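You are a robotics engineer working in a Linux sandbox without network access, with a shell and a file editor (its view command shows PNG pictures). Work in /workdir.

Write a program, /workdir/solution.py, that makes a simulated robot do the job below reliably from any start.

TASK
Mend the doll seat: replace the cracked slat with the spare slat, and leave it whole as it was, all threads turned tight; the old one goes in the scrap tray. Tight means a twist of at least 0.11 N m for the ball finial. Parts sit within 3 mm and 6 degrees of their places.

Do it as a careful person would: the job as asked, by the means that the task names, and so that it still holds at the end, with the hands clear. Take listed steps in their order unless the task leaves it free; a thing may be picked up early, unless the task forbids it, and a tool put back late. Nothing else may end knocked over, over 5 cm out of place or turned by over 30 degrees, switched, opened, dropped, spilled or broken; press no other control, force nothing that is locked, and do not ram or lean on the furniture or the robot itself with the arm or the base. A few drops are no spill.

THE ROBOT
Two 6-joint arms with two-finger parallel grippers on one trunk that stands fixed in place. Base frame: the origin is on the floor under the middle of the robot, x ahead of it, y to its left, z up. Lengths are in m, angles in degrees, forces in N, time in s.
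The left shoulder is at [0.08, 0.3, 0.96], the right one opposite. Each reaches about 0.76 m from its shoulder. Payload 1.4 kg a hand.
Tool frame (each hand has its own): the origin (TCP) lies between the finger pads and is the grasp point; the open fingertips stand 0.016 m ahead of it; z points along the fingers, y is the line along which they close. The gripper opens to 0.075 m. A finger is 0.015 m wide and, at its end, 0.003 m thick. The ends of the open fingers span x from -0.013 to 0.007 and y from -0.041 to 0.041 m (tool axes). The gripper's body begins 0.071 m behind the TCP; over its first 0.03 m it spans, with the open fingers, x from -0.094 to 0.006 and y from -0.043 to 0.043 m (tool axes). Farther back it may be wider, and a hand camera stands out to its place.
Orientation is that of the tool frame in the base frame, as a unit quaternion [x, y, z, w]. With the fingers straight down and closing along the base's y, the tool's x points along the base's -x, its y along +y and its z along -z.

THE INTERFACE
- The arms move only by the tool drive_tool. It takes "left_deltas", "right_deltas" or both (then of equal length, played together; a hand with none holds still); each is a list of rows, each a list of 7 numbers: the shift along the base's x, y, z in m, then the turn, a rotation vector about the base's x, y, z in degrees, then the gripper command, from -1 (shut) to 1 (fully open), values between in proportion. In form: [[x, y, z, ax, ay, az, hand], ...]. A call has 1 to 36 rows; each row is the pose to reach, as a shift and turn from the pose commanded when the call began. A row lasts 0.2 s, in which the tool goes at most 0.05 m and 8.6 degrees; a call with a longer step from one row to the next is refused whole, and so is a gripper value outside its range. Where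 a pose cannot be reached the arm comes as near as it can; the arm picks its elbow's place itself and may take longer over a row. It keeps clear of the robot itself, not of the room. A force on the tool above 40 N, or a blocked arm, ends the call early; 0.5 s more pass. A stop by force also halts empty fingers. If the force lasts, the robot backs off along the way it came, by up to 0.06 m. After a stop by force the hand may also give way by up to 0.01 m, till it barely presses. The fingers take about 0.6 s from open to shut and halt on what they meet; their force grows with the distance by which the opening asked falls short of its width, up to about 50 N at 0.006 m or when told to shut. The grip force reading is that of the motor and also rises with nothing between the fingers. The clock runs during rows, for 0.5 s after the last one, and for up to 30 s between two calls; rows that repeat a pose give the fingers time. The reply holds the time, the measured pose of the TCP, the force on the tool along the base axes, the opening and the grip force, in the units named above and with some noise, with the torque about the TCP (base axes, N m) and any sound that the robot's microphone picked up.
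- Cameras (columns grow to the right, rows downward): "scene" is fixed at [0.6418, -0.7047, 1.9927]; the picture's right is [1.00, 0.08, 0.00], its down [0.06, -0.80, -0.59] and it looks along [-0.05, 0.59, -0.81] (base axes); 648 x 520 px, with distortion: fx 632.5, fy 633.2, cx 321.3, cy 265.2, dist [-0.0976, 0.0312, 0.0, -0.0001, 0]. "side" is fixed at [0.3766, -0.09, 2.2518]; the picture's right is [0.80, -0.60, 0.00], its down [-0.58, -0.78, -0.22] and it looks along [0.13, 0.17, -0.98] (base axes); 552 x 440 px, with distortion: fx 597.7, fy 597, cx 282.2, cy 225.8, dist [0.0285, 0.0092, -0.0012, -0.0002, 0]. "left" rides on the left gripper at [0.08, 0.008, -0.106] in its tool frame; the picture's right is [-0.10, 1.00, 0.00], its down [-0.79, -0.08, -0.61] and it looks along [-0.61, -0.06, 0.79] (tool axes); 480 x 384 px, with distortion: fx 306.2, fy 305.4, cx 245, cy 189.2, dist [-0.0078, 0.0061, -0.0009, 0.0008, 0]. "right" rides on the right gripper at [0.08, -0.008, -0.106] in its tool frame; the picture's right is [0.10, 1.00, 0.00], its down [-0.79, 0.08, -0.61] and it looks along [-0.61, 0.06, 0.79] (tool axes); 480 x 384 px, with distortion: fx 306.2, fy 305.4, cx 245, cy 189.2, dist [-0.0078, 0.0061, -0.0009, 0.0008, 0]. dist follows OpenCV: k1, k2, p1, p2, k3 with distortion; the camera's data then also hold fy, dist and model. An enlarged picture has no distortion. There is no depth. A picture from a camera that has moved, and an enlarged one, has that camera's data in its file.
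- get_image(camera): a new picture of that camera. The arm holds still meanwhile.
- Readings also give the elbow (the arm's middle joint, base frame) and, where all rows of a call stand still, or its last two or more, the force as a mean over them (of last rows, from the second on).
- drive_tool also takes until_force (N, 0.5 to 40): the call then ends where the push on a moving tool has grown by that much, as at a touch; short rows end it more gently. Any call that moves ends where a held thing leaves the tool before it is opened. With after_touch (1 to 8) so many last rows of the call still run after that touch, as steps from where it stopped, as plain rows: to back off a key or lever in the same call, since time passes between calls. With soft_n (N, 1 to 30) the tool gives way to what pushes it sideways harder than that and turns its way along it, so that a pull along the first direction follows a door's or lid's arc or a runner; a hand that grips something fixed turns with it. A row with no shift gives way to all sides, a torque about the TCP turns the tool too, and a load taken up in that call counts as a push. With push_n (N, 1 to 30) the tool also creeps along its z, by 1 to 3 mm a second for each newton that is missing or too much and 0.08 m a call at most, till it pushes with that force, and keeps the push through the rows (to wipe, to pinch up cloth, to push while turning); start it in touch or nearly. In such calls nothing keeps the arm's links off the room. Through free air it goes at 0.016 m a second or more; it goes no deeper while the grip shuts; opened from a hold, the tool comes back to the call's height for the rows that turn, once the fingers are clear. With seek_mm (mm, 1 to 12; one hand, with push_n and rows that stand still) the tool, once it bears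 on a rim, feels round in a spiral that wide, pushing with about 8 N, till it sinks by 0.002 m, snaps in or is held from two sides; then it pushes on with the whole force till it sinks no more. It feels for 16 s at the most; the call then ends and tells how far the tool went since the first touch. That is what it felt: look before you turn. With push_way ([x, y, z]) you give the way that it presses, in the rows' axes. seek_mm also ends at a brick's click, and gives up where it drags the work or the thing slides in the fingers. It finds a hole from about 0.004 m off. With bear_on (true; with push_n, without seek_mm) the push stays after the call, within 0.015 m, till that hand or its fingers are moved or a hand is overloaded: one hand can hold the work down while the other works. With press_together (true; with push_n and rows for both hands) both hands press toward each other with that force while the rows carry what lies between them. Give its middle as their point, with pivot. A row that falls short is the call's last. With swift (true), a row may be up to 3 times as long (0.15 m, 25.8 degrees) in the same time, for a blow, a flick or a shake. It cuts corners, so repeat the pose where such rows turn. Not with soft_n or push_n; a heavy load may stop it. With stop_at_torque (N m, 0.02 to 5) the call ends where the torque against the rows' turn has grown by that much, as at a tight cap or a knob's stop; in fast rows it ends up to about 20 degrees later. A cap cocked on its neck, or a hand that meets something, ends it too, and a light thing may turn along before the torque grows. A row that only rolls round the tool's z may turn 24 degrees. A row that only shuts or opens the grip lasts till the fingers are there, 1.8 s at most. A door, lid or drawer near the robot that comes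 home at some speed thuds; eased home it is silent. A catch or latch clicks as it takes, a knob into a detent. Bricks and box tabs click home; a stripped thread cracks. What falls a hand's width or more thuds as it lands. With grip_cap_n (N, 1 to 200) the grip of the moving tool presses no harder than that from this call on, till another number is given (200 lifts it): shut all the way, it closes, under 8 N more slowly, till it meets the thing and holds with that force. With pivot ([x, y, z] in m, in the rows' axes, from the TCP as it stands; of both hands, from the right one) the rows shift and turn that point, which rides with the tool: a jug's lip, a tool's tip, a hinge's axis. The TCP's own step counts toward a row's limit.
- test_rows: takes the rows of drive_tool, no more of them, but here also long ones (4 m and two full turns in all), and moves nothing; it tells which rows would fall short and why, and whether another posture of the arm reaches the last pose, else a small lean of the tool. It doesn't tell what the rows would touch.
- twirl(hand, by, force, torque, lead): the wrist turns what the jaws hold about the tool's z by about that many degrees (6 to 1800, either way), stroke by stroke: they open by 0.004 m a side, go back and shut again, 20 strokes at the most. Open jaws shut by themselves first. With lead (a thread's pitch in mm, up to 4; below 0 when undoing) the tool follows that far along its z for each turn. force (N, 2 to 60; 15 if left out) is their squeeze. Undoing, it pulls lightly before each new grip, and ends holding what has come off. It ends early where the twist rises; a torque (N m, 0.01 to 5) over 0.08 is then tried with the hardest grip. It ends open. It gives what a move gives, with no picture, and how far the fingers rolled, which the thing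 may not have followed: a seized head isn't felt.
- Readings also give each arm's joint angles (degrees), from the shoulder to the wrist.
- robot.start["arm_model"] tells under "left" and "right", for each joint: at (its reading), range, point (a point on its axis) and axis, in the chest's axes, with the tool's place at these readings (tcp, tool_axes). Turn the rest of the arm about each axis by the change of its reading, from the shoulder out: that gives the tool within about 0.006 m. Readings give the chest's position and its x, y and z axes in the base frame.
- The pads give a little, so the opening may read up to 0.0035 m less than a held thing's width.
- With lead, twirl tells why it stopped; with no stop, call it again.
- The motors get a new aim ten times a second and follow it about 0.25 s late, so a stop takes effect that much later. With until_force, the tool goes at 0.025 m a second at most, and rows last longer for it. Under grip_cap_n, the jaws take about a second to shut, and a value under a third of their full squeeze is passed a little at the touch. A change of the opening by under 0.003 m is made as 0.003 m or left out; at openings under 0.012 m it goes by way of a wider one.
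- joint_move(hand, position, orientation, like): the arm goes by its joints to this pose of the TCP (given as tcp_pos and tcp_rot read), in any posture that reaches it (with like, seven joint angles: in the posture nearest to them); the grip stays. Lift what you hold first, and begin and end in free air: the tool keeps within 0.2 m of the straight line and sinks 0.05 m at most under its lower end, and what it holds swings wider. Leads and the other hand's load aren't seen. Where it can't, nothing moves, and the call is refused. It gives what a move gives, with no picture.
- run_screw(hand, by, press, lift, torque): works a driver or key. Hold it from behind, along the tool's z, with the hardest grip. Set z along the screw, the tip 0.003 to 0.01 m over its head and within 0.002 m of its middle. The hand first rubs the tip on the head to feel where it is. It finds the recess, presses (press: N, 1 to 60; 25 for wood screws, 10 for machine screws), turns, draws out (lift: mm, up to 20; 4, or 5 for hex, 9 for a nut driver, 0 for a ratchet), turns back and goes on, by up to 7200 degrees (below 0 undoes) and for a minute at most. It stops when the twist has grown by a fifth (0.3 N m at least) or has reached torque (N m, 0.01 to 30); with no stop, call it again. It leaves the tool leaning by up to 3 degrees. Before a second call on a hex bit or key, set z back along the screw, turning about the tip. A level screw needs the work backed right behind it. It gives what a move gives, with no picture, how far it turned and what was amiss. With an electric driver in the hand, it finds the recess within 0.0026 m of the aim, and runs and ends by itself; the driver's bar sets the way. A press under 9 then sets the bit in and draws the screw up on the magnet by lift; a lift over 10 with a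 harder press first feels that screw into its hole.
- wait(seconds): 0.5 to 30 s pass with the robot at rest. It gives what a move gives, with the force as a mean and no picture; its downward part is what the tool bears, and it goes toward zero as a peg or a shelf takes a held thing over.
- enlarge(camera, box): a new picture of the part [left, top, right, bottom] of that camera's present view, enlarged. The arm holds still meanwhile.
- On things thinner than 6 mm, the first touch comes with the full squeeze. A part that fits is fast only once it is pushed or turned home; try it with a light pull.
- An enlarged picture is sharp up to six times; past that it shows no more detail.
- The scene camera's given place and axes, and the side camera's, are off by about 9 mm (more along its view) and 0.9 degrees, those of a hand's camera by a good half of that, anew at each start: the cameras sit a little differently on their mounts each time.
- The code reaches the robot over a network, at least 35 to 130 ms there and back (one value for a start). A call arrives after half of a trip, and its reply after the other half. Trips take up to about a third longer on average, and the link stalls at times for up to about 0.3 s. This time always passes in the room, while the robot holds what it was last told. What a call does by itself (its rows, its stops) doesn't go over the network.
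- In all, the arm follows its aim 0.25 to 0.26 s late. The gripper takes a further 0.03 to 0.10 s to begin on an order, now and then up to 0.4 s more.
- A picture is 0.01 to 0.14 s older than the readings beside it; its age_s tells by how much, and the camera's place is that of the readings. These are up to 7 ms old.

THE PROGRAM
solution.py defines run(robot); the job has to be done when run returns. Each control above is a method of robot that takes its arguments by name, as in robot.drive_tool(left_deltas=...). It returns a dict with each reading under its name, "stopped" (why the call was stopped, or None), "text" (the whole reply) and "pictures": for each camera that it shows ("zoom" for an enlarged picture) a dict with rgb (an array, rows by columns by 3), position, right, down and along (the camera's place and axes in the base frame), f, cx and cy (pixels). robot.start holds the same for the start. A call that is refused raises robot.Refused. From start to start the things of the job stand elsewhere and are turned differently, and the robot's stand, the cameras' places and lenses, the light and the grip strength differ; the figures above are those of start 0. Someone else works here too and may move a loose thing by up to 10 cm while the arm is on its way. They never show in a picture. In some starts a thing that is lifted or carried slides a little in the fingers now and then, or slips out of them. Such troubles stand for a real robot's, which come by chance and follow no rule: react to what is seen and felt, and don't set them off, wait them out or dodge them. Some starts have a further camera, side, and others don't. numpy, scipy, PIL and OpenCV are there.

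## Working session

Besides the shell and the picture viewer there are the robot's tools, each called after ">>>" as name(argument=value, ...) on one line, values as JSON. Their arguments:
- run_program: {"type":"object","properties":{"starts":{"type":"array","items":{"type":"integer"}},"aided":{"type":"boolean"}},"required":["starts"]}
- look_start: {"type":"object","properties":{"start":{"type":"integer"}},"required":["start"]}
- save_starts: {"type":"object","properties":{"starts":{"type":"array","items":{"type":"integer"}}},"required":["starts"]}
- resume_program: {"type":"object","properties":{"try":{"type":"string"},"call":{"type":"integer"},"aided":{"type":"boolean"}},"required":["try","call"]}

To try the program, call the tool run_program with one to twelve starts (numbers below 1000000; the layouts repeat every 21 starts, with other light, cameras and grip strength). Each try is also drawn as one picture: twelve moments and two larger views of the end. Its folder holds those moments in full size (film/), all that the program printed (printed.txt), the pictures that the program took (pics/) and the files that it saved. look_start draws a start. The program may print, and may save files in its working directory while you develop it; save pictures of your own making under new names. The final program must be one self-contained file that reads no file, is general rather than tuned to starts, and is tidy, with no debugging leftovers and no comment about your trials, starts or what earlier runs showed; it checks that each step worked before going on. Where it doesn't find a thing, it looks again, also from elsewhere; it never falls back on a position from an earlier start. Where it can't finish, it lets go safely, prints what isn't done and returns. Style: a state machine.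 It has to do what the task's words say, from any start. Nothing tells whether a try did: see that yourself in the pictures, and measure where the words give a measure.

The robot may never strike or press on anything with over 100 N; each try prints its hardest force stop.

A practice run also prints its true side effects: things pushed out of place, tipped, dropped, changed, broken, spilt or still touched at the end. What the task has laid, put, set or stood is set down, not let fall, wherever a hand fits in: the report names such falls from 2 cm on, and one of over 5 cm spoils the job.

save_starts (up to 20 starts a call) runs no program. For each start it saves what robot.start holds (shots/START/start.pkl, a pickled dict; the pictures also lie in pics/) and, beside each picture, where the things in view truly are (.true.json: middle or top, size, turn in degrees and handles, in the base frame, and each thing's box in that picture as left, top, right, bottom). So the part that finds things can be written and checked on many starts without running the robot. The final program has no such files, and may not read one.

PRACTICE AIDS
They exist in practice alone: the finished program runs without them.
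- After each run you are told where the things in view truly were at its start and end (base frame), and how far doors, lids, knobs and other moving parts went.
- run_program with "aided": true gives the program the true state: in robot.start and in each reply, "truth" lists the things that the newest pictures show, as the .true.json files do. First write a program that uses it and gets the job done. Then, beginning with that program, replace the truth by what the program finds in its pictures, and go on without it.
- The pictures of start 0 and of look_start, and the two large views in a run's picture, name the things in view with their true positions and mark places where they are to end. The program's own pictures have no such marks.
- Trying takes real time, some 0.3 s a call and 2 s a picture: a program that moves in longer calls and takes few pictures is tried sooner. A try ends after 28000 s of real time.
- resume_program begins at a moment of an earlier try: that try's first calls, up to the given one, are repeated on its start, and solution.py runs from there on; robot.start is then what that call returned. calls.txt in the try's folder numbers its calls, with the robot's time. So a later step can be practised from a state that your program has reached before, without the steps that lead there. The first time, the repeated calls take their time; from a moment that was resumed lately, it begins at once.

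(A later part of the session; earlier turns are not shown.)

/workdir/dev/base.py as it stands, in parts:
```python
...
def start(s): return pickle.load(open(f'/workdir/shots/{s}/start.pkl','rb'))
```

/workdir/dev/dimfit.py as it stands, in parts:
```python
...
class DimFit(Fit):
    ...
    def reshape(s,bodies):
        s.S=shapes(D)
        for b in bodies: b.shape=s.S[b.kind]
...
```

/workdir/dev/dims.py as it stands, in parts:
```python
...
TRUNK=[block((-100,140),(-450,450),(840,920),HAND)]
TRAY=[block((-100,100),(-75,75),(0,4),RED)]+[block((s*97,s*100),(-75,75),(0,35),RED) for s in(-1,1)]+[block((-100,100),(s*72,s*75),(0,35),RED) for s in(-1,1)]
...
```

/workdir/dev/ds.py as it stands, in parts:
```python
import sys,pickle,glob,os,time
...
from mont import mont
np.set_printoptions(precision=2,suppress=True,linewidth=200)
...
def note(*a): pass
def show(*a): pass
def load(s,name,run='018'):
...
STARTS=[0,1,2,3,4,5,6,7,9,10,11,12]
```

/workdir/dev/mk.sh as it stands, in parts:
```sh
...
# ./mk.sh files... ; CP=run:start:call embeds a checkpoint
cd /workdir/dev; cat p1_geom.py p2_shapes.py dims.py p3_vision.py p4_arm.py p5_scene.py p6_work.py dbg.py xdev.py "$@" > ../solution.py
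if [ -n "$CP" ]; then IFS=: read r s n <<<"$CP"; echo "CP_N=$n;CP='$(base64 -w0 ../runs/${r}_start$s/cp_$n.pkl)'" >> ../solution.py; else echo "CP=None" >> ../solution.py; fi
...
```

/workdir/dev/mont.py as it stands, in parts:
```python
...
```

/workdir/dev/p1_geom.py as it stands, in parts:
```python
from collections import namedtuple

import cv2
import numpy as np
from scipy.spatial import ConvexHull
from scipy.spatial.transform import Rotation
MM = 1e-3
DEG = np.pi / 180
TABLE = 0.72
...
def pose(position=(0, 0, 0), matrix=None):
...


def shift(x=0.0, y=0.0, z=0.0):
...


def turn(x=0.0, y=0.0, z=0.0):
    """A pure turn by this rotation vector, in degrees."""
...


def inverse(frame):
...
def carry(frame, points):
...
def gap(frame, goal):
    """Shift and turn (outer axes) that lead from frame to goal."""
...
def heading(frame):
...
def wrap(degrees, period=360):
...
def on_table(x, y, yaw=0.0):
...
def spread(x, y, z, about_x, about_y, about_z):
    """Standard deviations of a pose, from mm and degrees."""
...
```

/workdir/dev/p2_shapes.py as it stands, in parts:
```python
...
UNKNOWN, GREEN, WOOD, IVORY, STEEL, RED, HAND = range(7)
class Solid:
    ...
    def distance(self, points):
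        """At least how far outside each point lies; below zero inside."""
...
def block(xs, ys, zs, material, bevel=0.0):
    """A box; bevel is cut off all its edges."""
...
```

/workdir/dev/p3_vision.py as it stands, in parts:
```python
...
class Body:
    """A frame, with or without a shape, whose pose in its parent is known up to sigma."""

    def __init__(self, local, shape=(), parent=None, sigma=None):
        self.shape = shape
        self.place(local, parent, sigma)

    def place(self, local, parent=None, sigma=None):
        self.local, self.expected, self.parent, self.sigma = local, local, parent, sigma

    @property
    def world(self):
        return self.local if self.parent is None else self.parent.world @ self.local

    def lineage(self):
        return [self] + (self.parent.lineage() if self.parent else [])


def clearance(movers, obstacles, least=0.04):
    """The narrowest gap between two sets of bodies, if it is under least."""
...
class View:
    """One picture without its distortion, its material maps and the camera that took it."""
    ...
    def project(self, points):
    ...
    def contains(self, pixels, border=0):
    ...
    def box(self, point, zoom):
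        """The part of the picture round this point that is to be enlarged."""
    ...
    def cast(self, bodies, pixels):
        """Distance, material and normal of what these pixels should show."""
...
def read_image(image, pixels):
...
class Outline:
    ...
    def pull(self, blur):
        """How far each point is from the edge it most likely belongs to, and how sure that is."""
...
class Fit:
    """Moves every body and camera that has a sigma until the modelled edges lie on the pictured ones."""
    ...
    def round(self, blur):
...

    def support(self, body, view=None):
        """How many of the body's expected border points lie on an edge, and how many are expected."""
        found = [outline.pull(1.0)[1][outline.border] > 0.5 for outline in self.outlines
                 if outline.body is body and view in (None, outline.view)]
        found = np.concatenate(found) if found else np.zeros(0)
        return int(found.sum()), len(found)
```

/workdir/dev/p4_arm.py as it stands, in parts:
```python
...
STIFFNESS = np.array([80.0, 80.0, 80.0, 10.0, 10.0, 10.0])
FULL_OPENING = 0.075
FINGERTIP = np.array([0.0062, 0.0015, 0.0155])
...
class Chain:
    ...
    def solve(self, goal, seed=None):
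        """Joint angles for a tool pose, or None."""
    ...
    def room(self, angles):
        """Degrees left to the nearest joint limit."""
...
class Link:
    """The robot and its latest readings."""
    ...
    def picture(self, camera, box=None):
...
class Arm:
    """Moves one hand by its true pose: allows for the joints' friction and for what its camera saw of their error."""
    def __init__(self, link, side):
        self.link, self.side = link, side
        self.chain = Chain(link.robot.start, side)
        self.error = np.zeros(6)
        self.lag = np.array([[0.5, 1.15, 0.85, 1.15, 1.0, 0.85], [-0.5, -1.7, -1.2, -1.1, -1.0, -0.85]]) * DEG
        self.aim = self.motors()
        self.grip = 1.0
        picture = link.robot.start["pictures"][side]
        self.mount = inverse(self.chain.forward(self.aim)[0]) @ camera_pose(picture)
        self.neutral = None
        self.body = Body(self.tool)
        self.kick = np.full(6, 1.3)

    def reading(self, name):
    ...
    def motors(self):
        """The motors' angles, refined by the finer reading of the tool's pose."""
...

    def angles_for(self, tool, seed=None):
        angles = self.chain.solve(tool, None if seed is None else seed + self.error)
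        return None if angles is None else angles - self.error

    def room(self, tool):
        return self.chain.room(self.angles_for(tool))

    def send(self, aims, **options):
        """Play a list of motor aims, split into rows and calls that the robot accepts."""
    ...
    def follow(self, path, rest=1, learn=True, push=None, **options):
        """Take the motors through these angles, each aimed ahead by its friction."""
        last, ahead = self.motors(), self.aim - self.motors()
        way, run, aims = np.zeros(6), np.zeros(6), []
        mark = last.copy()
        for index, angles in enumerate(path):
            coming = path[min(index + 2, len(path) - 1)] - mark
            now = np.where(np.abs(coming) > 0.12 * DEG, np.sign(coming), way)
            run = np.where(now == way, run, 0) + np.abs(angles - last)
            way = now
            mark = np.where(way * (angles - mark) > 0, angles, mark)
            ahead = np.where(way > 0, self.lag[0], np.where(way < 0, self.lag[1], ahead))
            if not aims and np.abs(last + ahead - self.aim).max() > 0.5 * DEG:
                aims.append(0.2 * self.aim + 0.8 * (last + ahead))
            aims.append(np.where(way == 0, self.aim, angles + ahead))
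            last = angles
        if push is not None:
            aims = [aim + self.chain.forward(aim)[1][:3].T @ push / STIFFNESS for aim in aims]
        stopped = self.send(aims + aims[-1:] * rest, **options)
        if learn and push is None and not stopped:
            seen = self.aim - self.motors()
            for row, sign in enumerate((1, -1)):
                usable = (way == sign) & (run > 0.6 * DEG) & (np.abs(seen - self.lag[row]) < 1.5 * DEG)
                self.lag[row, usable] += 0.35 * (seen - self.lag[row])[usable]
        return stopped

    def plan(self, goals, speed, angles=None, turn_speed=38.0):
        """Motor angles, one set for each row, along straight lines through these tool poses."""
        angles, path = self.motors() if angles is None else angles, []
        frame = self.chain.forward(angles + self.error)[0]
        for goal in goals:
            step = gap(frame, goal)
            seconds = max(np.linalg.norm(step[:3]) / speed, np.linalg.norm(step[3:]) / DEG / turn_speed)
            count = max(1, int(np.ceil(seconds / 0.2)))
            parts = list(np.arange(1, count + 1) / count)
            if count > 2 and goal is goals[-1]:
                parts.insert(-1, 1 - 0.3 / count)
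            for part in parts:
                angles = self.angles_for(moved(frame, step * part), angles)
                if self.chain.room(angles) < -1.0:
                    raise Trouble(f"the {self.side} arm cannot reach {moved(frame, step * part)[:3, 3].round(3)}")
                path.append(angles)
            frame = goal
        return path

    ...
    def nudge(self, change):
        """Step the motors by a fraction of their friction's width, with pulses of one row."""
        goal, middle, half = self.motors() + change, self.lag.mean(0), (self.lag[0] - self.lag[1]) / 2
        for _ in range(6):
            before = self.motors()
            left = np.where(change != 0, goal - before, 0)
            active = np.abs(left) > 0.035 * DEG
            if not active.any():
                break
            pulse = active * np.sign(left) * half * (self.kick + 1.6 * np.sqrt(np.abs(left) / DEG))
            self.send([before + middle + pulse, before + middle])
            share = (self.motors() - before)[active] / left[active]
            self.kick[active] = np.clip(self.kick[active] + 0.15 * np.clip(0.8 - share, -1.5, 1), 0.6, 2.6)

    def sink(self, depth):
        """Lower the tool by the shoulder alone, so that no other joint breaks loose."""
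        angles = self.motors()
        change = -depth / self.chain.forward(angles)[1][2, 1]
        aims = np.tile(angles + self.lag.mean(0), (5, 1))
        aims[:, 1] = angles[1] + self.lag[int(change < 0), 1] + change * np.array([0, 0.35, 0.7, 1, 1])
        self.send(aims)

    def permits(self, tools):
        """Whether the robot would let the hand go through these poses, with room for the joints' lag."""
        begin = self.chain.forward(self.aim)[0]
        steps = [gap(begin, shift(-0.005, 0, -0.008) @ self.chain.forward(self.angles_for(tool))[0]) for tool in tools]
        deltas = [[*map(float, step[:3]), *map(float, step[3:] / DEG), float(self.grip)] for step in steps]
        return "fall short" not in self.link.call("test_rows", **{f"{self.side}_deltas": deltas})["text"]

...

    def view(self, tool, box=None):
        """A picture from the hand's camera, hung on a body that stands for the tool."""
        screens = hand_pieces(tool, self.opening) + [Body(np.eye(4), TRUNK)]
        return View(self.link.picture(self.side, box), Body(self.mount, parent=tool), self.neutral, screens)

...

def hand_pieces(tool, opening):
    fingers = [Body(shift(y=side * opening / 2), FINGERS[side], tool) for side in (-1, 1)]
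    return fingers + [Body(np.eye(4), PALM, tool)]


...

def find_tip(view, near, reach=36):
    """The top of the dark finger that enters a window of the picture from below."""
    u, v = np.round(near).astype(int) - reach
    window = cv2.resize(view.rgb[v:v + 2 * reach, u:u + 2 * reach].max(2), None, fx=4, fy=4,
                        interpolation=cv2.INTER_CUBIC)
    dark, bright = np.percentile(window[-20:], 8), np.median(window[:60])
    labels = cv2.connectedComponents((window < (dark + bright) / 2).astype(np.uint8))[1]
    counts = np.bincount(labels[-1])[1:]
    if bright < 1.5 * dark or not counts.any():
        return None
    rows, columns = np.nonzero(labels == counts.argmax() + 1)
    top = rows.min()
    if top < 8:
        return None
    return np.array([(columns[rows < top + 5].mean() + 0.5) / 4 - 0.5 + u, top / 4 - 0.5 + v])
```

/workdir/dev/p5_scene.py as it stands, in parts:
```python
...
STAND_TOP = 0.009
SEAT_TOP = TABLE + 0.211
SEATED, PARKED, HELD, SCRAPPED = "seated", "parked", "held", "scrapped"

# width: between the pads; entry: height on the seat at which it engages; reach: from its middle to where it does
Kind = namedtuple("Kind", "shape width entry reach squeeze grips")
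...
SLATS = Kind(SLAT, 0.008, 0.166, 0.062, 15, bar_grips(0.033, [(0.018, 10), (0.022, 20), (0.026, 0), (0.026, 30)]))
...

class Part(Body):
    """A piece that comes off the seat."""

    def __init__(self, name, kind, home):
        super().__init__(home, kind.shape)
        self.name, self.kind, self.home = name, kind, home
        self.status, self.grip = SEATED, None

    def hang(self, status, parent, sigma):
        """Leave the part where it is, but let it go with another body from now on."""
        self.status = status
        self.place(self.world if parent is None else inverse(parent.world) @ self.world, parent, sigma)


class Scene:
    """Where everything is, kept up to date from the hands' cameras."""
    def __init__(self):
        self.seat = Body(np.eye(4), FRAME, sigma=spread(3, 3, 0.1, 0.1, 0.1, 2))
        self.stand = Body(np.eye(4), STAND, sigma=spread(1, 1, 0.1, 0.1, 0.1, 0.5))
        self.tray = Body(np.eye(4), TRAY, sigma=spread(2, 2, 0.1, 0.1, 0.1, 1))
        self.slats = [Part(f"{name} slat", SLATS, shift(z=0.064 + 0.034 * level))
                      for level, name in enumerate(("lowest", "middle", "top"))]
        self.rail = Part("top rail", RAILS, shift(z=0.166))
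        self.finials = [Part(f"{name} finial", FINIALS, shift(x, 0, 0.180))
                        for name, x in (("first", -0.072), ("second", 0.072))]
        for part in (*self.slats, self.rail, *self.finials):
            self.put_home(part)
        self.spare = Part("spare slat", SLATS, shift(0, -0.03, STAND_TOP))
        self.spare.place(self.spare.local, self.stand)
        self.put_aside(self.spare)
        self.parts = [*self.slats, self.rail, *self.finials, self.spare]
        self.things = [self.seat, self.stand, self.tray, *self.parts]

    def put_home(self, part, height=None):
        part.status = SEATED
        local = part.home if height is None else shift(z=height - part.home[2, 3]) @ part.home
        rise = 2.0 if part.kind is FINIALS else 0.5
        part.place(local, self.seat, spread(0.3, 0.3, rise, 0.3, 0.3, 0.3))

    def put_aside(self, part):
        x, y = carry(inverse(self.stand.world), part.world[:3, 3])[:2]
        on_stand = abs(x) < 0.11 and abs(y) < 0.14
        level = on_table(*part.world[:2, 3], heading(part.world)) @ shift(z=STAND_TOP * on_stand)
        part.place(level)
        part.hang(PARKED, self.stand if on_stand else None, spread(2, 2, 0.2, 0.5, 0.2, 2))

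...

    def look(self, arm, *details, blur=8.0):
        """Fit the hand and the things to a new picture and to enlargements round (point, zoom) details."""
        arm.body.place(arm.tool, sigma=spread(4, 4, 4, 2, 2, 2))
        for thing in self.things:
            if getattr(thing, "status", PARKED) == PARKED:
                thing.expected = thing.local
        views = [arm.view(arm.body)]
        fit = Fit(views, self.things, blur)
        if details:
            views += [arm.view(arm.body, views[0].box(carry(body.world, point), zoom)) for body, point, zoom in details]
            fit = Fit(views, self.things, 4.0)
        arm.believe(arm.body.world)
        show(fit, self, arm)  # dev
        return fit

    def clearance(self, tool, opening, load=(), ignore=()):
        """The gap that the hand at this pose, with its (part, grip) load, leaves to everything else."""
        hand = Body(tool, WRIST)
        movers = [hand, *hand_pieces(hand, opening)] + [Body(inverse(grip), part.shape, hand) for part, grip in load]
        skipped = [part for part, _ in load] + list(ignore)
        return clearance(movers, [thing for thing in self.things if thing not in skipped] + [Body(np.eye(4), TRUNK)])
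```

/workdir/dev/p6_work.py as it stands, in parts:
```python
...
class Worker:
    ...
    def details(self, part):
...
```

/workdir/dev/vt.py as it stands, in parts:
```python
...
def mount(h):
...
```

View /workdir/v/a.png

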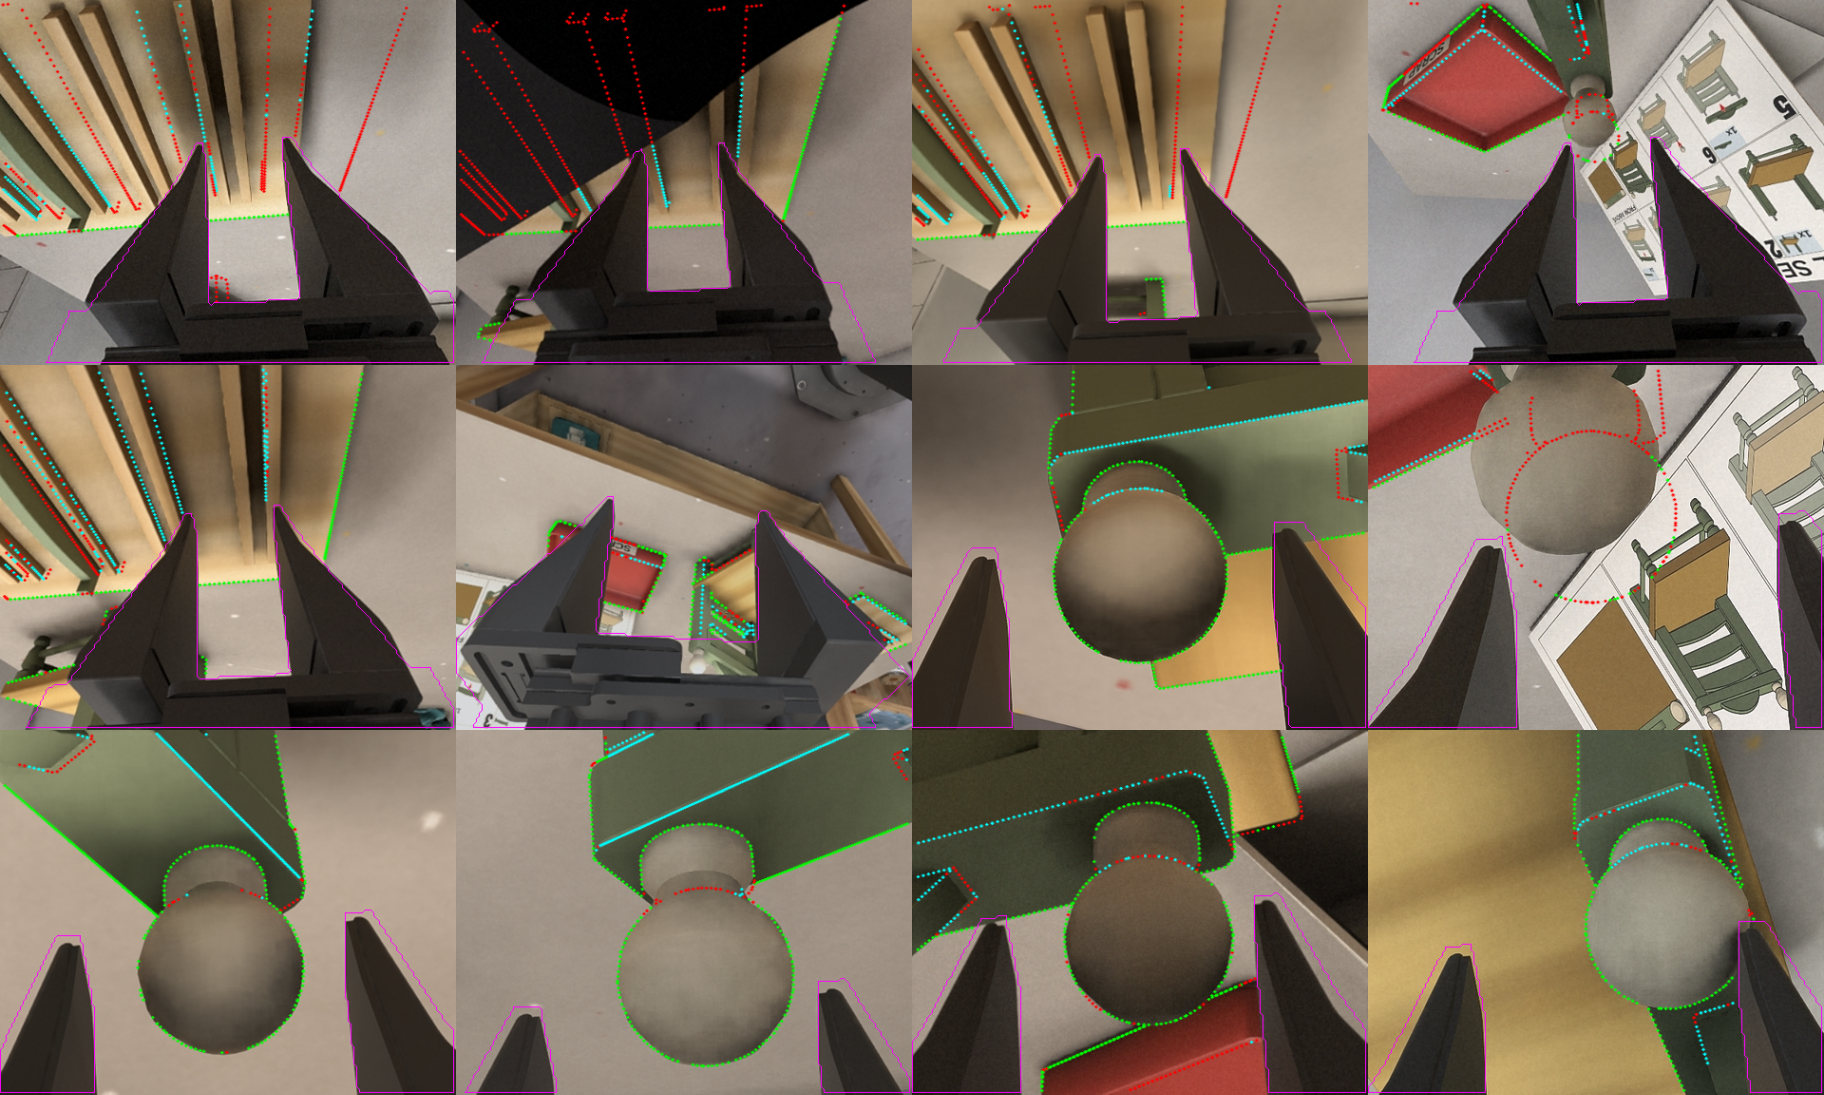

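```bash
cd /workdir/dev; python3 - <<'E'
s=open('p4_arm.py').read()
s=s.replace('''FULL_OPENING =''','''PLAY = np.array([0.2, 0.03, 0.08, 0.0, 0.13, 0.06]) * DEG
FULL_OPENING =''')
s=s.replace('''        self.error = np.zeros(6)
''','''        self.error, self.offset, self.slack = np.zeros(6), np.zeros(3), np.zeros(6)
        tie = np.block([[np.eye(6), np.zeros((6, 3))], [-self.chain.forward(self.chain.zero)[1][:3], np.eye(3)]])
        self.doubt = tie @ np.diag(np.r_[np.array([1, 1, 1.5, 3, 2.5, 2.5]) * DEG, np.full(3, 6 * MM)] ** 2) @ tie.T
        self.seen_at = self.motors()
''')
s=s.replace("        self.kick = np.full(6, 1.3)\n","        self.kick = np.full((2, 6), 1.3)\n")
a=s.index("    @property\n    def tool(self)");b=s.index("    def room(self, tool)")
s=s[:a]+'''    def joints(self):
        return self.motors() + self.slack

    def forward(self, angles):
        """The tool's true pose and its Jacobian."""
        frame, jacobian = self.chain.forward(angles + self.error)
        return shift(*self.offset) @ frame, jacobian

    @property
    def tool(self):
        return self.forward(self.joints())[0]

    def believe(self, tool, angles):
        """Take this as the tool's true pose at these angles, and share the surprise out among the arm's errors."""
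        travel = min(1.0, np.abs(angles - self.seen_at).max() / (30 * DEG)) + 0.02
        self.doubt += travel * np.diag(np.r_[np.full(6, 0.25 * DEG), np.full(3, 2.5 * MM)] ** 2)
        self.seen_at = angles
        for _ in range(3):
            frame, jacobian = self.forward(angles)
            effect = np.c_[jacobian, np.eye(6, 3)]
            gain = self.doubt @ effect.T @ np.linalg.inv(effect @ self.doubt @ effect.T + 1e-9 * np.eye(6))
            change = gain @ gap(frame, tool)
            self.error, self.offset = self.error + change[:6], self.offset + change[6:]
        self.doubt -= gain @ effect @ self.doubt

    def angles_for(self, tool, seed=None):
        angles = self.chain.solve(shift(*-self.offset) @ tool, None if seed is None else seed + self.error)
        return None if angles is None else angles - self.error

'''+s[b:]
s=s.replace("last, ahead = self.motors(), self.aim - self.motors()","last, ahead = self.joints(), self.aim - self.joints()")
s=s.replace("ahead = np.where(way > 0, self.lag[0], np.where(way < 0, self.lag[1], ahead))","ahead = np.where(way > 0, self.lag[0] + PLAY, np.where(way < 0, self.lag[1] - PLAY, ahead))")
s=s.replace('''        if learn and push is None and not stopped:
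''','''        self.slack = np.where(way == 0, self.slack, -way * PLAY)
        if learn and push is None and not stopped:
''')
s=s.replace('''self.motors() if angles is None else angles, []
        frame = self.chain.forward(angles + self.error)[0]''','''self.joints() if angles is None else angles, []
        frame = self.forward(angles)[0]''')
a=s.index("            pulse = active");b=s.index("    def sink(")
s=s[:a]+'''            which = (left[active] < 0).astype(int), np.nonzero(active)[0]
            pulse = np.zeros(6)
            pulse[active] = (np.sign(left) * half)[active] * (self.kick[which] + 1.6 * np.sqrt(np.abs(left[active]) / DEG))
            self.send([before + middle + pulse, before + middle])
            share = (self.motors() - before)[active] / left[active]
            self.kick[which] = np.clip(self.kick[which] + 0.2 * np.clip(0.8 - share, -1.5, 1), 0.5, 3.2)

'''+s[b:]
s=s.replace('''        steps = [gap(begin, shift(-0.005, 0, -0.008) @ self.chain.forward(self.angles_for(tool))[0]) for tool in tools]
''','''        solved = [self.angles_for(tool) for tool in tools]
        if min(map(self.chain.room, solved)) < 2:
            return False
        steps = [gap(begin, shift(-0.005, 0, -0.008) @ self.chain.forward(angles)[0]) for angles in solved]
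''')
a=s.index("    def view(self");b=s.index("def hand_pieces(")
s=s[:a]+'''    def shoot(self, box=None):
        return Shot(self, self.joints(), self.opening, self.link.picture(self.side, box))

    def calibrate(self, shots):
        """Find where the camera sits on the hand from the two open fingertips; tells whether both were clear."""
        views = [shot.view(Body(np.eye(4))) for shot in shots]
        brightest = np.max([view.rgb for view in views], axis=(0, 3))
        half, rays = np.mean([shot.opening for shot in shots]) / 2 + FINGERTIP[1], []
        for side in (-1, 1):
            tip = find_tip(brightest, views[0].project([FINGERTIP[0], side * half, FINGERTIP[2]]))
            if tip is None:
                return False
            rays.append(views[0].rays(tip)[0])
        reach = np.linalg.lstsq(np.c_[-rays[0], rays[1]], [0, 2 * half, 0], rcond=None)[0]
        place = FINGERTIP * [1, 0, 1] - (reach[0] * rays[0] + reach[1] * rays[1]) / 2
        if np.linalg.norm(place - self.mount[:3, 3]) > 0.02:
            return False
        self.mount[:3, 3], self.neutral = place, np.median([view.neutral for view in views], axis=0)
        return True


class Shot(namedtuple("Shot", "arm angles opening picture")):
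    """A picture from a hand's camera and how the arm stood."""

    def tool(self):
        return Body(self.arm.forward(self.angles)[0], sigma=self.arm.uncertainty())

    def view(self, tool):
        """The picture, hung on a body that stands for the tool."""
        screens = hand_pieces(tool, self.opening) + [Body(np.eye(4), TRUNK)]
        return View(self.picture, Body(self.arm.mount, parent=tool), self.arm.neutral, screens)


'''+s[b:]
s=s.replace('''    def angles_for(self''','''    def uncertainty(self):
        """How far off the tool may be before a look."""
        return spread(4, 4, 4, 1, 1, 1) + np.repeat([0, np.sqrt(np.trace(self.doubt[3:6, 3:6]) / 3)], 3)

    def angles_for(self''')
s=s.replace("def find_tip(view, near, reach=36):","def find_tip(brightness, near, reach=36):").replace("view.rgb[v:v + 2 * reach, u:u + 2 * reach].max(2), None, fx=4, fy=4,\n                        interpolation","brightness[v:v + 2 * reach, u:u + 2 * reach], None, fx=4, fy=4, interpolation")
open('p4_arm.py','w').write(s)

s=open('p3_vision.py').read()
s+='''
    def score(self, bodies=None):
        """Edge points found, less those missed; creases count half."""
        return sum(((outline.pull(1.0)[1] - 0.4) * np.where(outline.border, 1.0, 0.5)).sum()
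                   for outline in self.outlines if bodies is None or outline.body in bodies)


CELL = 0.008
AREA = np.stack(np.meshgrid(np.arange(-0.05, 1.05, CELL), np.arange(-0.6, 0.95, CELL), indexing="ij"), -1)


def marks(root, bodies):
    """Points spread through the coloured solids of a group, in its root's frame, by material and height."""
    found = {}
    for body in bodies:
        for solid in body.shape:
            if solid.material in (GREEN, WOOD, RED):
                ranges = zip(solid.points.min(0), solid.points.max(0))
                axes = [np.linspace(a, b, 2 * int((b - a) / 0.018 + 1) + 1)[1::2] for a, b in ranges]
                points = np.stack(np.meshgrid(*axes), -1).reshape(-1, 3)
                frame = pose(root.world[:3, 3] * [0, 0, 1], root.world[:3, :3]) @ inverse(root.world) @ body.world
                for point in carry(frame, points[solid.distance(points) < 2 * MM]):
                    found.setdefault((solid.material, round(point[2] / 0.015) * 0.015), []).append(point[:2])
    return found


def guesses(view, root, bodies, others, count):
    """The likeliest poses of a group that keeps its height and its way up, judged by its colours alone."""
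    pixels = np.stack(np.meshgrid(*[np.arange(0, size, 4) for size in view.size]), -1)
    hidden = view.cast(others, pixels.reshape(-1, 2))[1].reshape(pixels.shape[:2]) != UNKNOWN
    hidden = cv2.resize(cv2.dilate(hidden.astype(np.float32), np.ones((3, 3))), tuple(view.size))
    coloured = np.maximum(view.maps[GREEN], view.maps[WOOD])
    pad, (rows, columns) = 24, AREA.shape[:2]
    turns = np.arange(0, 360, 10)
    scores = np.zeros((len(turns), rows, columns), np.float32)
    for (material, height), points in marks(root, bodies).items():
        image = (1.6 * view.maps[material] + 0.4 * coloured * (material != RED) - 1) * (1 - hidden)
        at = view.project(np.dstack([AREA, np.full((rows, columns), height)]))
        layer = np.pad(read_image(cv2.blur(image, (5, 5)), at) * view.contains(at), pad)
        for score, angle in zip(scores, turns):
            for i, j in np.round(np.array(points) @ turn(z=angle)[:2, :2].T / CELL).astype(int) + pad:
                score += layer[i:i + rows, j:j + columns]
    found = []
    for _ in range(count):
        k, i, j = np.unravel_index(scores.argmax(), scores.shape)
        frame = shift(*AREA[i, j], root.world[2, 3]) @ turn(z=turns[k]) @ pose(matrix=root.world[:3, :3])
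        found.append((float(scores[k, i, j]), frame))
        scores[np.arange(k - 2, k + 3) % len(turns), max(i - 4, 0):i + 5, max(j - 4, 0):j + 5] = -np.inf
    return found
'''
open('p3_vision.py','w').write(s)
E
cat > t14.py <<'E'
from ds import *
class RB:
    def __init__(s,st): s.start=st
def arms(s):
    st=pickle.load(open(f'../shots/{s}/start.pkl','rb'));l=Link(RB(st));A={k:Arm(l,k) for k in('left','right')};S={}
    for n in 's0 s1 s2 s3 s4 r0 r1'.split():
        d=load(s,n)[1];S[n]=Shot(A[d['side']],d['motors'],d['opening'],d['pic'])
    for k in A: A[k].calibrate([x for x in S.values() if x.arm is A[k]])
    return A,S
if __name__=='__main__':
  for s in STARTS:
    A,S=arms(s);true=load(s,'s0')[0];sc=Scene();o=[];t0=time.time()
    for nm,root,grp,names,per in(('stand',sc.stand,[sc.stand],'s1 s2 s4',180),('seat',sc.seat,[sc.seat,*sc.parts[:-1]],'s1 s2 s3 s4',360),('tray',sc.tray,[sc.tray],'r0 r1',180)):
        root.local=on_table(0,0);T=getattr(true,nm).world
        for n in names.split():
            G=guesses(S[n].view(S[n].tool()),root,grp,[],4)
            e=[(np.linalg.norm((f-T)[:2,3])*1e3,abs(wrap(heading(f)-heading(T),per))) for _,f in G];k=min(range(4),key=lambda i:e[i][0]+2*e[i][1])
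            o.append(f'{n}:{G[0][0]:.0f}#{k}({e[k][0]:.0f},{e[k][1]:.0f})')
        o.append('|')
    print(s,*o,f'{time.time()-t0:.1f}')
E
python3 t14.py
```

```text
0 s1:205#0(24,3) s2:133#0(27,3) s4:197#0(33,3) | s1:91#1(17,0) s2:120#0(17,0) s3:123#0(25,0) s4:199#0(17,0) | r0:93#0(36,9) r1:78#0(27,9) | 1.2
1 s1:179#1(15,2) s2:197#0(21,2) s4:188#1(22,2) | s1:44#3(312,15) s2:64#0(370,105) s3:205#0(3,5) s4:62#1(223,135) | r0:61#1(20,7) r1:72#0(19,3) | 1.1
2 s1:260#0(17,3) s2:94#0(16,3) s4:200#0(6,3) | s1:98#0(40,7) s2:161#0(19,3) s3:108#0(2,3) s4:215#0(19,7) | r0:83#0(21,2) r1:33#0(21,2) | 1.1
3 s1:205#0(9,0) s2:212#1(9,0) s4:226#1(9,0) | s1:56#0(19,1) s2:86#1(9,11) s3:109#0(11,1) s4:81#2(13,9) | r0:39#1(9,4) r1:69#0(15,6) | 1.1
4 s1:171#0(39,3) s2:149#0(22,3) s4:185#0(38,17) | s1:46#1(21,2) s2:105#2(54,32) s3:149#0(28,2) s4:111#2(20,2) | r0:86#0(38,6) r1:81#0(25,4) | 1.1
5 s1:202#0(5,4) s2:117#0(5,4) s4:204#0(24,6) | s1:55#3(32,14) s2:86#1(9,4) s3:188#0(5,4) s4:58#3(284,126) | r0:93#0(23,4) r1:75#1(23,4) | 1.1
6 s1:232#0(26,1) s2:73#2(33,1) s4:213#0(25,1) | s1:134#0(21,4) s2:136#0(30,4) s3:109#0(24,4) s4:216#0(22,6) | r0:105#1(50,7) r1:63#0(45,7) | 1.1
7 s1:196#0(29,3) s2:89#0(29,3) s4:180#0(11,7) | s1:46#2(223,83) s2:45#3(49,13) s3:111#0(26,3) s4:65#1(374,107) | r0:114#2(48,6) r1:74#1(51,4) | 1.0
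9 s1:168#0(8,2) s2:120#1(2,2) s4:189#0(24,12) | s1:49#3(183,100) s2:82#3(21,0) s3:166#0(9,0) s4:56#3(278,70) | r0:75#0(41,1) r1:85#0(34,1) | 1.1
10 s1:231#1(38,8) s2:86#2(467,42) s4:190#1(62,8) | s1:63#0(37,20) s2:53#0(12,10) s3:166#3(11,10) s4:72#1(92,90) | r0:105#0(43,3) r1:72#1(38,3) | 1.1
11 s1:231#0(15,6) s2:53#2(19,6) s4:188#0(39,6) | s1:91#0(49,0) s2:138#2(28,0) s3:195#0(9,0) s4:112#1(20,10) | r0:109#0(50,7) r1:67#0(40,7) | 1.1
12 s1:249#0(19,8) s2:145#0(14,8) s4:225#0(11,8) | s1:120#2(38,10) s2:175#0(42,10) s3:202#0(14,10) s4:94#0(36,10) | r0:69#1(35,5) r1:40#0(27,5) | 1.1
```

```bash
cd /workdir/dev; python3 - <<'E'
s=open('p3_vision.py').read()
s=s.replace('''    hidden = view.cast(others, pixels.reshape(-1, 2))[1].reshape(pixels.shape[:2]) != UNKNOWN
    hidden = cv2.resize(cv2.dilate(hidden.astype(np.float32), np.ones((3, 3))), tuple(view.size))
''','''    known = view.cast(others, pixels.reshape(-1, 2))[1].reshape(pixels.shape[:2])
''')
s=s.replace('''        image = (1.6 * view''','''        hidden = cv2.dilate(np.isin(known, (material, HAND)).astype(np.float32), np.ones((3, 3)))
        hidden = cv2.resize(hidden, tuple(view.size))
        image = (1.6 * view''')
s=s.replace('''    def support(self, body, view=None):
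        """How many of the body's expected border points lie on an edge, and how many are expected."""
        found = [outline.pull(1.0)[1][outline.border] > 0.5 for outline in self.outlines
                 if outline.body is body and view in (None, outline.view)]
''','''    def support(self, *bodies):
        """How many of these bodies' expected border points lie on an edge, and how many are expected."""
        found = [outline.pull(1.0)[1][outline.border] > 0.5 for outline in self.outlines if outline.body in bodies]
''')
open('p3_vision.py','w').write(s)
s=open('p1_geom.py').read()
s=s.replace("from scipy.spatial import","from scipy.optimize import least_squares\nfrom scipy.spatial import")
open('p1_geom.py','w').write(s)

s=open('p5_scene.py').read()
a=s.index("        self.spare = Part(");b=s.index("    def put_home(")
s=s[:a]+'''        self.spare = Part("spare slat", SLATS, shift(z=TABLE + STAND_TOP))
        self.spare.hang(PARKED, None, STANDING)
        self.parts = [*self.slats, self.rail, *self.finials, self.spare]
        self.found = []

    @property
    def things(self):
        """Everything whose place is known."""
        everything = [self.seat, self.stand, self.tray, *self.parts]
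        return [thing for thing in everything if thing.lineage()[-1] in self.found or thing.parent is not None
                and thing.parent not in everything]

    def group(self, root):
        return [root] + [part for part in self.parts if part.parent is root]

'''+s[b:]
s=s.replace('''"held", "scrapped"
''','''"held", "scrapped"
STANDING = spread(2, 2, 0.2, 0.5, 0.2, 2)
''')
s=s.replace("self.stand if on_stand else None, spread(2, 2, 0.2, 0.5, 0.2, 2))","None, STANDING)\n        if part not in self.found:\n            self.found.append(part)")
s=s.replace('''        self.seat = Body(np.eye(4), FRAME, sigma=spread(3, 3, 0.1, 0.1, 0.1, 2))
        self.stand = Body(np.eye(4), STAND, sigma=spread(1, 1, 0.1, 0.1, 0.1, 0.5))
        self.tray = Body(np.eye(4), TRAY, sigma=spread(2, 2, 0.1, 0.1, 0.1, 1))
''','''        self.seat = Thing("seat", FRAME, on_table(0, 0), spread(3, 3, 0.1, 0.1, 0.1, 2))
        self.stand = Thing("slat stand", STAND, on_table(0, 0), spread(1, 1, 0.1, 0.1, 0.1, 0.5))
        self.tray = Thing("scrap tray", TRAY, on_table(0, 0), spread(3, 3, 0.1, 0.1, 0.1, 1.5))
''')
s=s.replace('''class Part(Body):
    """A piece that comes off the seat."""

    def __init__(self, name, kind, home):
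        super().__init__(home, kind.shape)
        self.name, self.kind, self.home = name, kind, home
        self.status, self.grip = SEATED, None
''','''class Thing(Body):
    """Something that stands on the table."""

    def __init__(self, name, shape, local, sigma=None):
        super().__init__(local, shape, sigma=sigma)
        self.name, self.status, self.known = name, PARKED, False


class Part(Thing):
    """A piece that comes off the seat."""

    def __init__(self, name, kind, home):
        super().__init__(name, kind.shape, home)
        self.kind, self.home, self.grip = kind, home, None
''')
s=s.replace('''        self.found = []

''','''
''')
s=s.replace('''        everything = [self.seat, self.stand, self.tray, *self.parts]
        return [thing for thing in everything if thing.lineage()[-1] in self.found or thing.parent is not None
                and thing.parent not in everything]
''','''        return [thing for thing in (self.seat, self.stand, self.tray, *self.parts)
                if (self.seat if thing.status == SEATED else thing).known]
''')
s=s.replace('''
        if part not in self.found:
            self.found.append(part)''','')
s=s.replace('''        self.status = status
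        self.place(''','''        self.status, self.known = status, True
        self.place(''')
s=s.replace("        self.spare.hang(PARKED, None, STANDING)\n","        self.spare.sigma = STANDING\n")
a=s.index("    def look(self");b=s.index("    def clearance(self")
s=s[:a]+'''    def best_fit(self, trials, bodies, target, enough):
        """Run trials, each of which sets up and gives a fit, and keep the poses of the one that suits the target best."""
        before, best = [(body, body.local) for body in bodies], None
        for trial in trials:
            for body, local in before:
                body.local = local
            fit = trial()
            found, expected = fit.support(*target)
            score = fit.score(target) + 0.3 * fit.score()
            if best is None or score > best[0]:
                best = score, fit, found, expected, [body.local for body in bodies]
            if found >= enough * expected and best[1] is fit:
                break
        for body, local in zip(bodies, best[4]):
            body.local = local
        return best[1:4]

    def look(self, arm, target, details=(), blur=8.0):
        """Fit the hand and the things to a new picture, and to enlargements round (body, point, zoom) details."""
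        shot, things, hand = arm.shoot(), self.things, arm.body
        hand.place(arm.tool, sigma=arm.uncertainty())
        for thing in things:
            if thing.status == PARKED:
                thing.expected = thing.local
        views, before = [shot.view(hand)], [(body, body.local) for body in things + [hand]]

        def trial(x, y, width):
            hand.local = hand.expected @ shift(x, y)
            return Fit(views, things, width)

        starts = [(0, 0, blur), (0, 0, 4.0), (0, 0, 24.0)] + [(x, y, 10.0) for x, y in JOLTS]
        fit, found, expected = self.best_fit([partial(trial, *start) for start in starts], things + [hand],
                                             self.group(target), 0.75)
        if expected >= 12 and found < 0.45 * expected:
            show(fit, self, arm)  # dev
            for body, local in before:
                body.local = local
            raise Missing(target)
        if details:
            views += [arm.shoot(views[0].box(carry(body.world, point), zoom)).view(hand) for body, point, zoom in details]
            fit = Fit(views, things, 5.0)
        arm.believe(hand.world, shot.angles)
        show(fit, self, arm)  # dev
        return fit

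    def find(self, root, shots, least):
        """Search these pictures for a thing with at least so many edge points; tells whether it is there."""
        root.known = False
        group, others, sigma = self.group(root), self.things, root.sigma
        tools = [shot.tool() for shot in shots]
        views = [shot.view(tool) for shot, tool in zip(shots, tools)]
        options = [(*guess, view) for view in views for guess in guesses(view, root, group, others, 3)]
        options.sort(key=lambda option: -option[0])

        def trial(frame, view):
            root.place(frame, sigma=spread(25, 25, 0.1, 0.1, 0.1, 12))
            return Fit([view], group + others, 16.0)

        before = [(body, body.local) for body in group + others]
        fit, found, expected = self.best_fit([partial(trial, *option[1:]) for option in options[:8]],
                                             group + others + tools, group, 2)
        note("find", root.name, found, expected, views.index(fit.views[0]))  # dev
        root.known = found >= max(least, 0.6 * expected)
        if root.known:
            shot = shots[views.index(fit.views[0])]
            shot.arm.believe(fit.views[0].camera.parent.world, shot.angles)
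        else:
            for body, local in before:
                body.local = local
        root.place(root.local, sigma=sigma)
        return root.known

    def adjust(self, shots, blur):
        """Make the arms' errors and the places of the large things agree with all these pictures."""
        roots, sightings = [thing for thing in (self.seat, self.stand, self.tray) if thing.known], []
        for shot in shots:
            tool, before = shot.tool(), [(thing, thing.local) for thing in self.things]
            fit = Fit([shot.view(tool)], self.things, blur)
            for root in roots:
                found, expected = fit.support(*self.group(root))
                if found >= max(40, 0.65 * expected):
                    sightings.append((shot, root, inverse(root.world) @ tool.world))
            for thing, local in before:
                thing.local = local
        arms, frames = list(dict.fromkeys(shot.arm for shot in shots)), [root.local for root in roots]

        def misfit(values):
            errors, moves = values[:9 * len(arms)].reshape(-1, 9), values[9 * len(arms):].reshape(-1, 3)
            for arm, error in zip(arms, errors):
                error = arm.likely_errors @ error
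                arm.error, arm.offset = error[:6], error[6:]
            for root, frame, (x, y, yaw) in zip(roots, frames, moves):
                root.local = frame @ shift(0.03 * x, 0.03 * y) @ turn(z=6 * yaw)
            return np.concatenate([values] + [gap(shot.arm.forward(shot.angles)[0], root.world @ tool)
                                              / spread(3, 3, 3, 0.6, 0.6, 0.6) for shot, root, tool in sightings])

        result = least_squares(misfit, np.zeros(9 * len(arms) + 3 * len(roots)), loss="soft_l1", f_scale=2, max_nfev=12)
        misfit(result.x)
        covariance = np.linalg.inv(result.jac.T @ result.jac)
        for at, arm in zip(range(0, 99, 9), arms):
            arm.doubt = arm.likely_errors @ covariance[at:at + 9, at:at + 9] @ arm.likely_errors.T
        note("adjust", len(sightings), round(result.cost, 1))  # dev

'''+s[b:]
s=s.replace('''STANDING = spread''','''JOLTS = [(x * 0.012, y * 0.012) for x, y in ((0, 1), (0, -1), (1, 0), (-1, 0))]
STANDING = spread''')
s=s.replace('''class Thing(Body):''','''class Missing(Trouble):
    """A thing is not where it was."""

    def __init__(self, thing):
        super().__init__(f"the {thing.name} is not where it was")
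        self.thing = thing


class Thing(Body):''')
open('p5_scene.py','w').write(s)
s=open('p4_arm.py').read()
s=s.replace('''        self.doubt = tie @ np.diag(np.r_[np.array([1, 1, 1.5, 3, 2.5, 2.5]) * DEG, np.full(3, 6 * MM)] ** 2) @ tie.T
''','''        self.likely_errors = tie * np.r_[np.array([1, 1, 1.5, 3, 2.5, 2.5]) * DEG, np.full(3, 6 * MM)]
        self.doubt = self.likely_errors @ self.likely_errors.T
''')
open('p4_arm.py','w').write(s)
s=open('p1_geom.py').read()
s=s.replace("from collections import namedtuple\n","from collections import namedtuple\nfrom functools import partial\n")
open('p1_geom.py','w').write(s)
E
cat > t15.py <<'E'
from t14 import *
import ds
L=[];ds.note=lambda *a:L.append(a[1:])
REF=pickle.load(open('ref.pkl','rb'))
for s in STARTS:
    A,S=arms(s);true=load(s,'s0')[0];sc=Scene();t0=time.time();L.clear();sh=list(S.values())
    sc.find(sc.stand,sh[:5],60);sc.find(sc.seat,sh[:5],60);sc.find(sc.tray,sh[5:],40);sc.adjust(sh,20);sc.adjust(sh,10);sc.find(sc.spare,sh[:5],10)
    e=[(round(np.linalg.norm((a.world-b.world)[:2,3])*1e3),round(wrap(heading(a.world)-heading(b.world),180))) for a,b in((sc.seat,true.seat),(sc.stand,true.stand),(sc.tray,true.tray))]
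    print(s,L,e,(inverse(sc.stand.world)@sc.spare.world)[:2,3]*1e3,A['left'].error/DEG,f'{time.time()-t0:.1f}')
E
python3 t15.py
```

```text
0 [('slat stand', 97, 120, 1), ('seat', 167, 184, 2), ('scrap tray', 74, 101, 0), (12, np.float64(9.6)), (12, np.float64(9.2)), ('spare slat', 40, 41, 1)] [(9, 1), (5, 1), (14, -1)] [  0.85 -30.19] [ 0.17 -0.64  0.36  1.84  2.47  1.79] 13.6
1 [('slat stand', 86, 86, 2), ('seat', 136, 148, 3), ('scrap tray', 94, 111, 0), (10, np.float64(13.2)), (10, np.float64(14.3)), ('spare slat', 34, 36, 4)] [(11, 1), (6, 2), (21, 1)] [  0.23 -30.41] [-0.44  0.2   0.36  0.57  2.77 -0.71] 12.7
2 [('slat stand', 102, 104, 1), ('seat', 128, 148, 4), ('scrap tray', 80, 111, 0), (11, np.float64(12.6)), (11, np.float64(13.6)), ('spare slat', 31, 31, 1)] [(19, 2), (5, 3), (13, 1)] [-0.55 29.8 ] [-1.54  0.16  0.36  1.72 -2.08 -1.71] 13.6
3 [('slat stand', 104, 104, 4), ('seat', 127, 129, 3), ('scrap tray', 72, 91, 0), (13, np.float64(17.4)), (13, np.float64(18.1)), ('spare slat', 38, 38, 2)] [(5, 1), (3, 1), (7, 1)] [  0.08 -29.86] [-0.37 -0.37 -0.2  -1.21 -0.59  0.3 ] 13.4
4 [('slat stand', 84, 102, 1), ('seat', 147, 165, 3), ('scrap tray', 89, 132, 1), (9, np.float64(7.1)), (11, np.float64(8.9)), ('spare slat', 24, 24, 2)] [(12, 1), (9, 1), (14, 0)] [ -0.15 -29.91] [-0.55  0.64  0.98  1.94  1.32 -0.26] 13.1
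5 [('slat stand', 82, 86, 4), ('seat', 186, 193, 3), ('scrap tray', 79, 122, 0), (10, np.float64(6.2)), (9, np.float64(5.8)), ('spare slat', 50, 51, 4)] [(4, -1), (8, -1), (9, 0)] [ -0.3  -30.36] [ 0.7  -0.14  0.08 -0.27 -0.59 -0.54] 12.6
6 [('slat stand', 94, 108, 4), ('seat', 147, 156, 4), ('scrap tray', 81, 113, 1), (13, np.float64(13.5)), (13, np.float64(13.7)), ('spare slat', 51, 52, 1)] [(4, -1), (7, -1), (10, 0)] [  0.01 -29.89] [ 0.4   0.38  0.88  2.96 -0.67 -0.13] 10.7
7 [('slat stand', 76, 78, 4), ('seat', 114, 117, 3), ('scrap tray', 102, 133, 1), (9, np.float64(11.9)), (9, np.float64(11.7)), ('spare slat', 25, 29, 1)] [(4, -2), (2, 0), (5, 0)] [-0.7  30.06] [ 0.27  0.1  -0.19 -2.65  2.76  1.08] 9.3
9 [('slat stand', 76, 87, 4), ('seat', 162, 173, 3), ('scrap tray', 95, 138, 1), (9, np.float64(8.8)), (9, np.float64(7.5)), ('spare slat', 20, 20, 2)] [(3, 0), (3, 1), (5, 0)] [-0.54 29.77] [-0.82  0.72 -0.01 -0.37 -1.45 -0.52] 11.5
10 [('slat stand', 111, 123, 1), ('seat', 130, 175, 3), ('scrap tray', 80, 122, 0), (10, np.float64(18.9)), (9, np.float64(30.9)), ('spare slat', 36, 38, 1)] [(19, 0), (25, 3), (23, -2)] [-0.04 30.46] [ 0.29 -0.27  0.18 -5.36  1.67 -2.25] 12.5
11 [('slat stand', 92, 106, 4), ('seat', 92, 106, 4), ('scrap tray', 82, 102, 0), (12, np.float64(41.7)), (13, np.float64(66.8)), ('spare slat', 0, 0, 1)] [(8, -2), (11, -2), (10, -1)] [ 202.32 -426.59] [-2.68 -0.83  0.13 -1.59 -1.36  0.88] 11.2
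12 [('slat stand', 101, 101, 4), ('seat', 150, 170, 3), ('scrap tray', 55, 76, 0), (12, np.float64(15.4)), (12, np.float64(16.2)), ('spare slat', 17, 17, 4)] [(22, 6), (12, 5), (23, 1)] [ -0.12 -30.56] [-1.81 -0.08 -0.24  2.39  1.67 -2.8 ] 13.4
```

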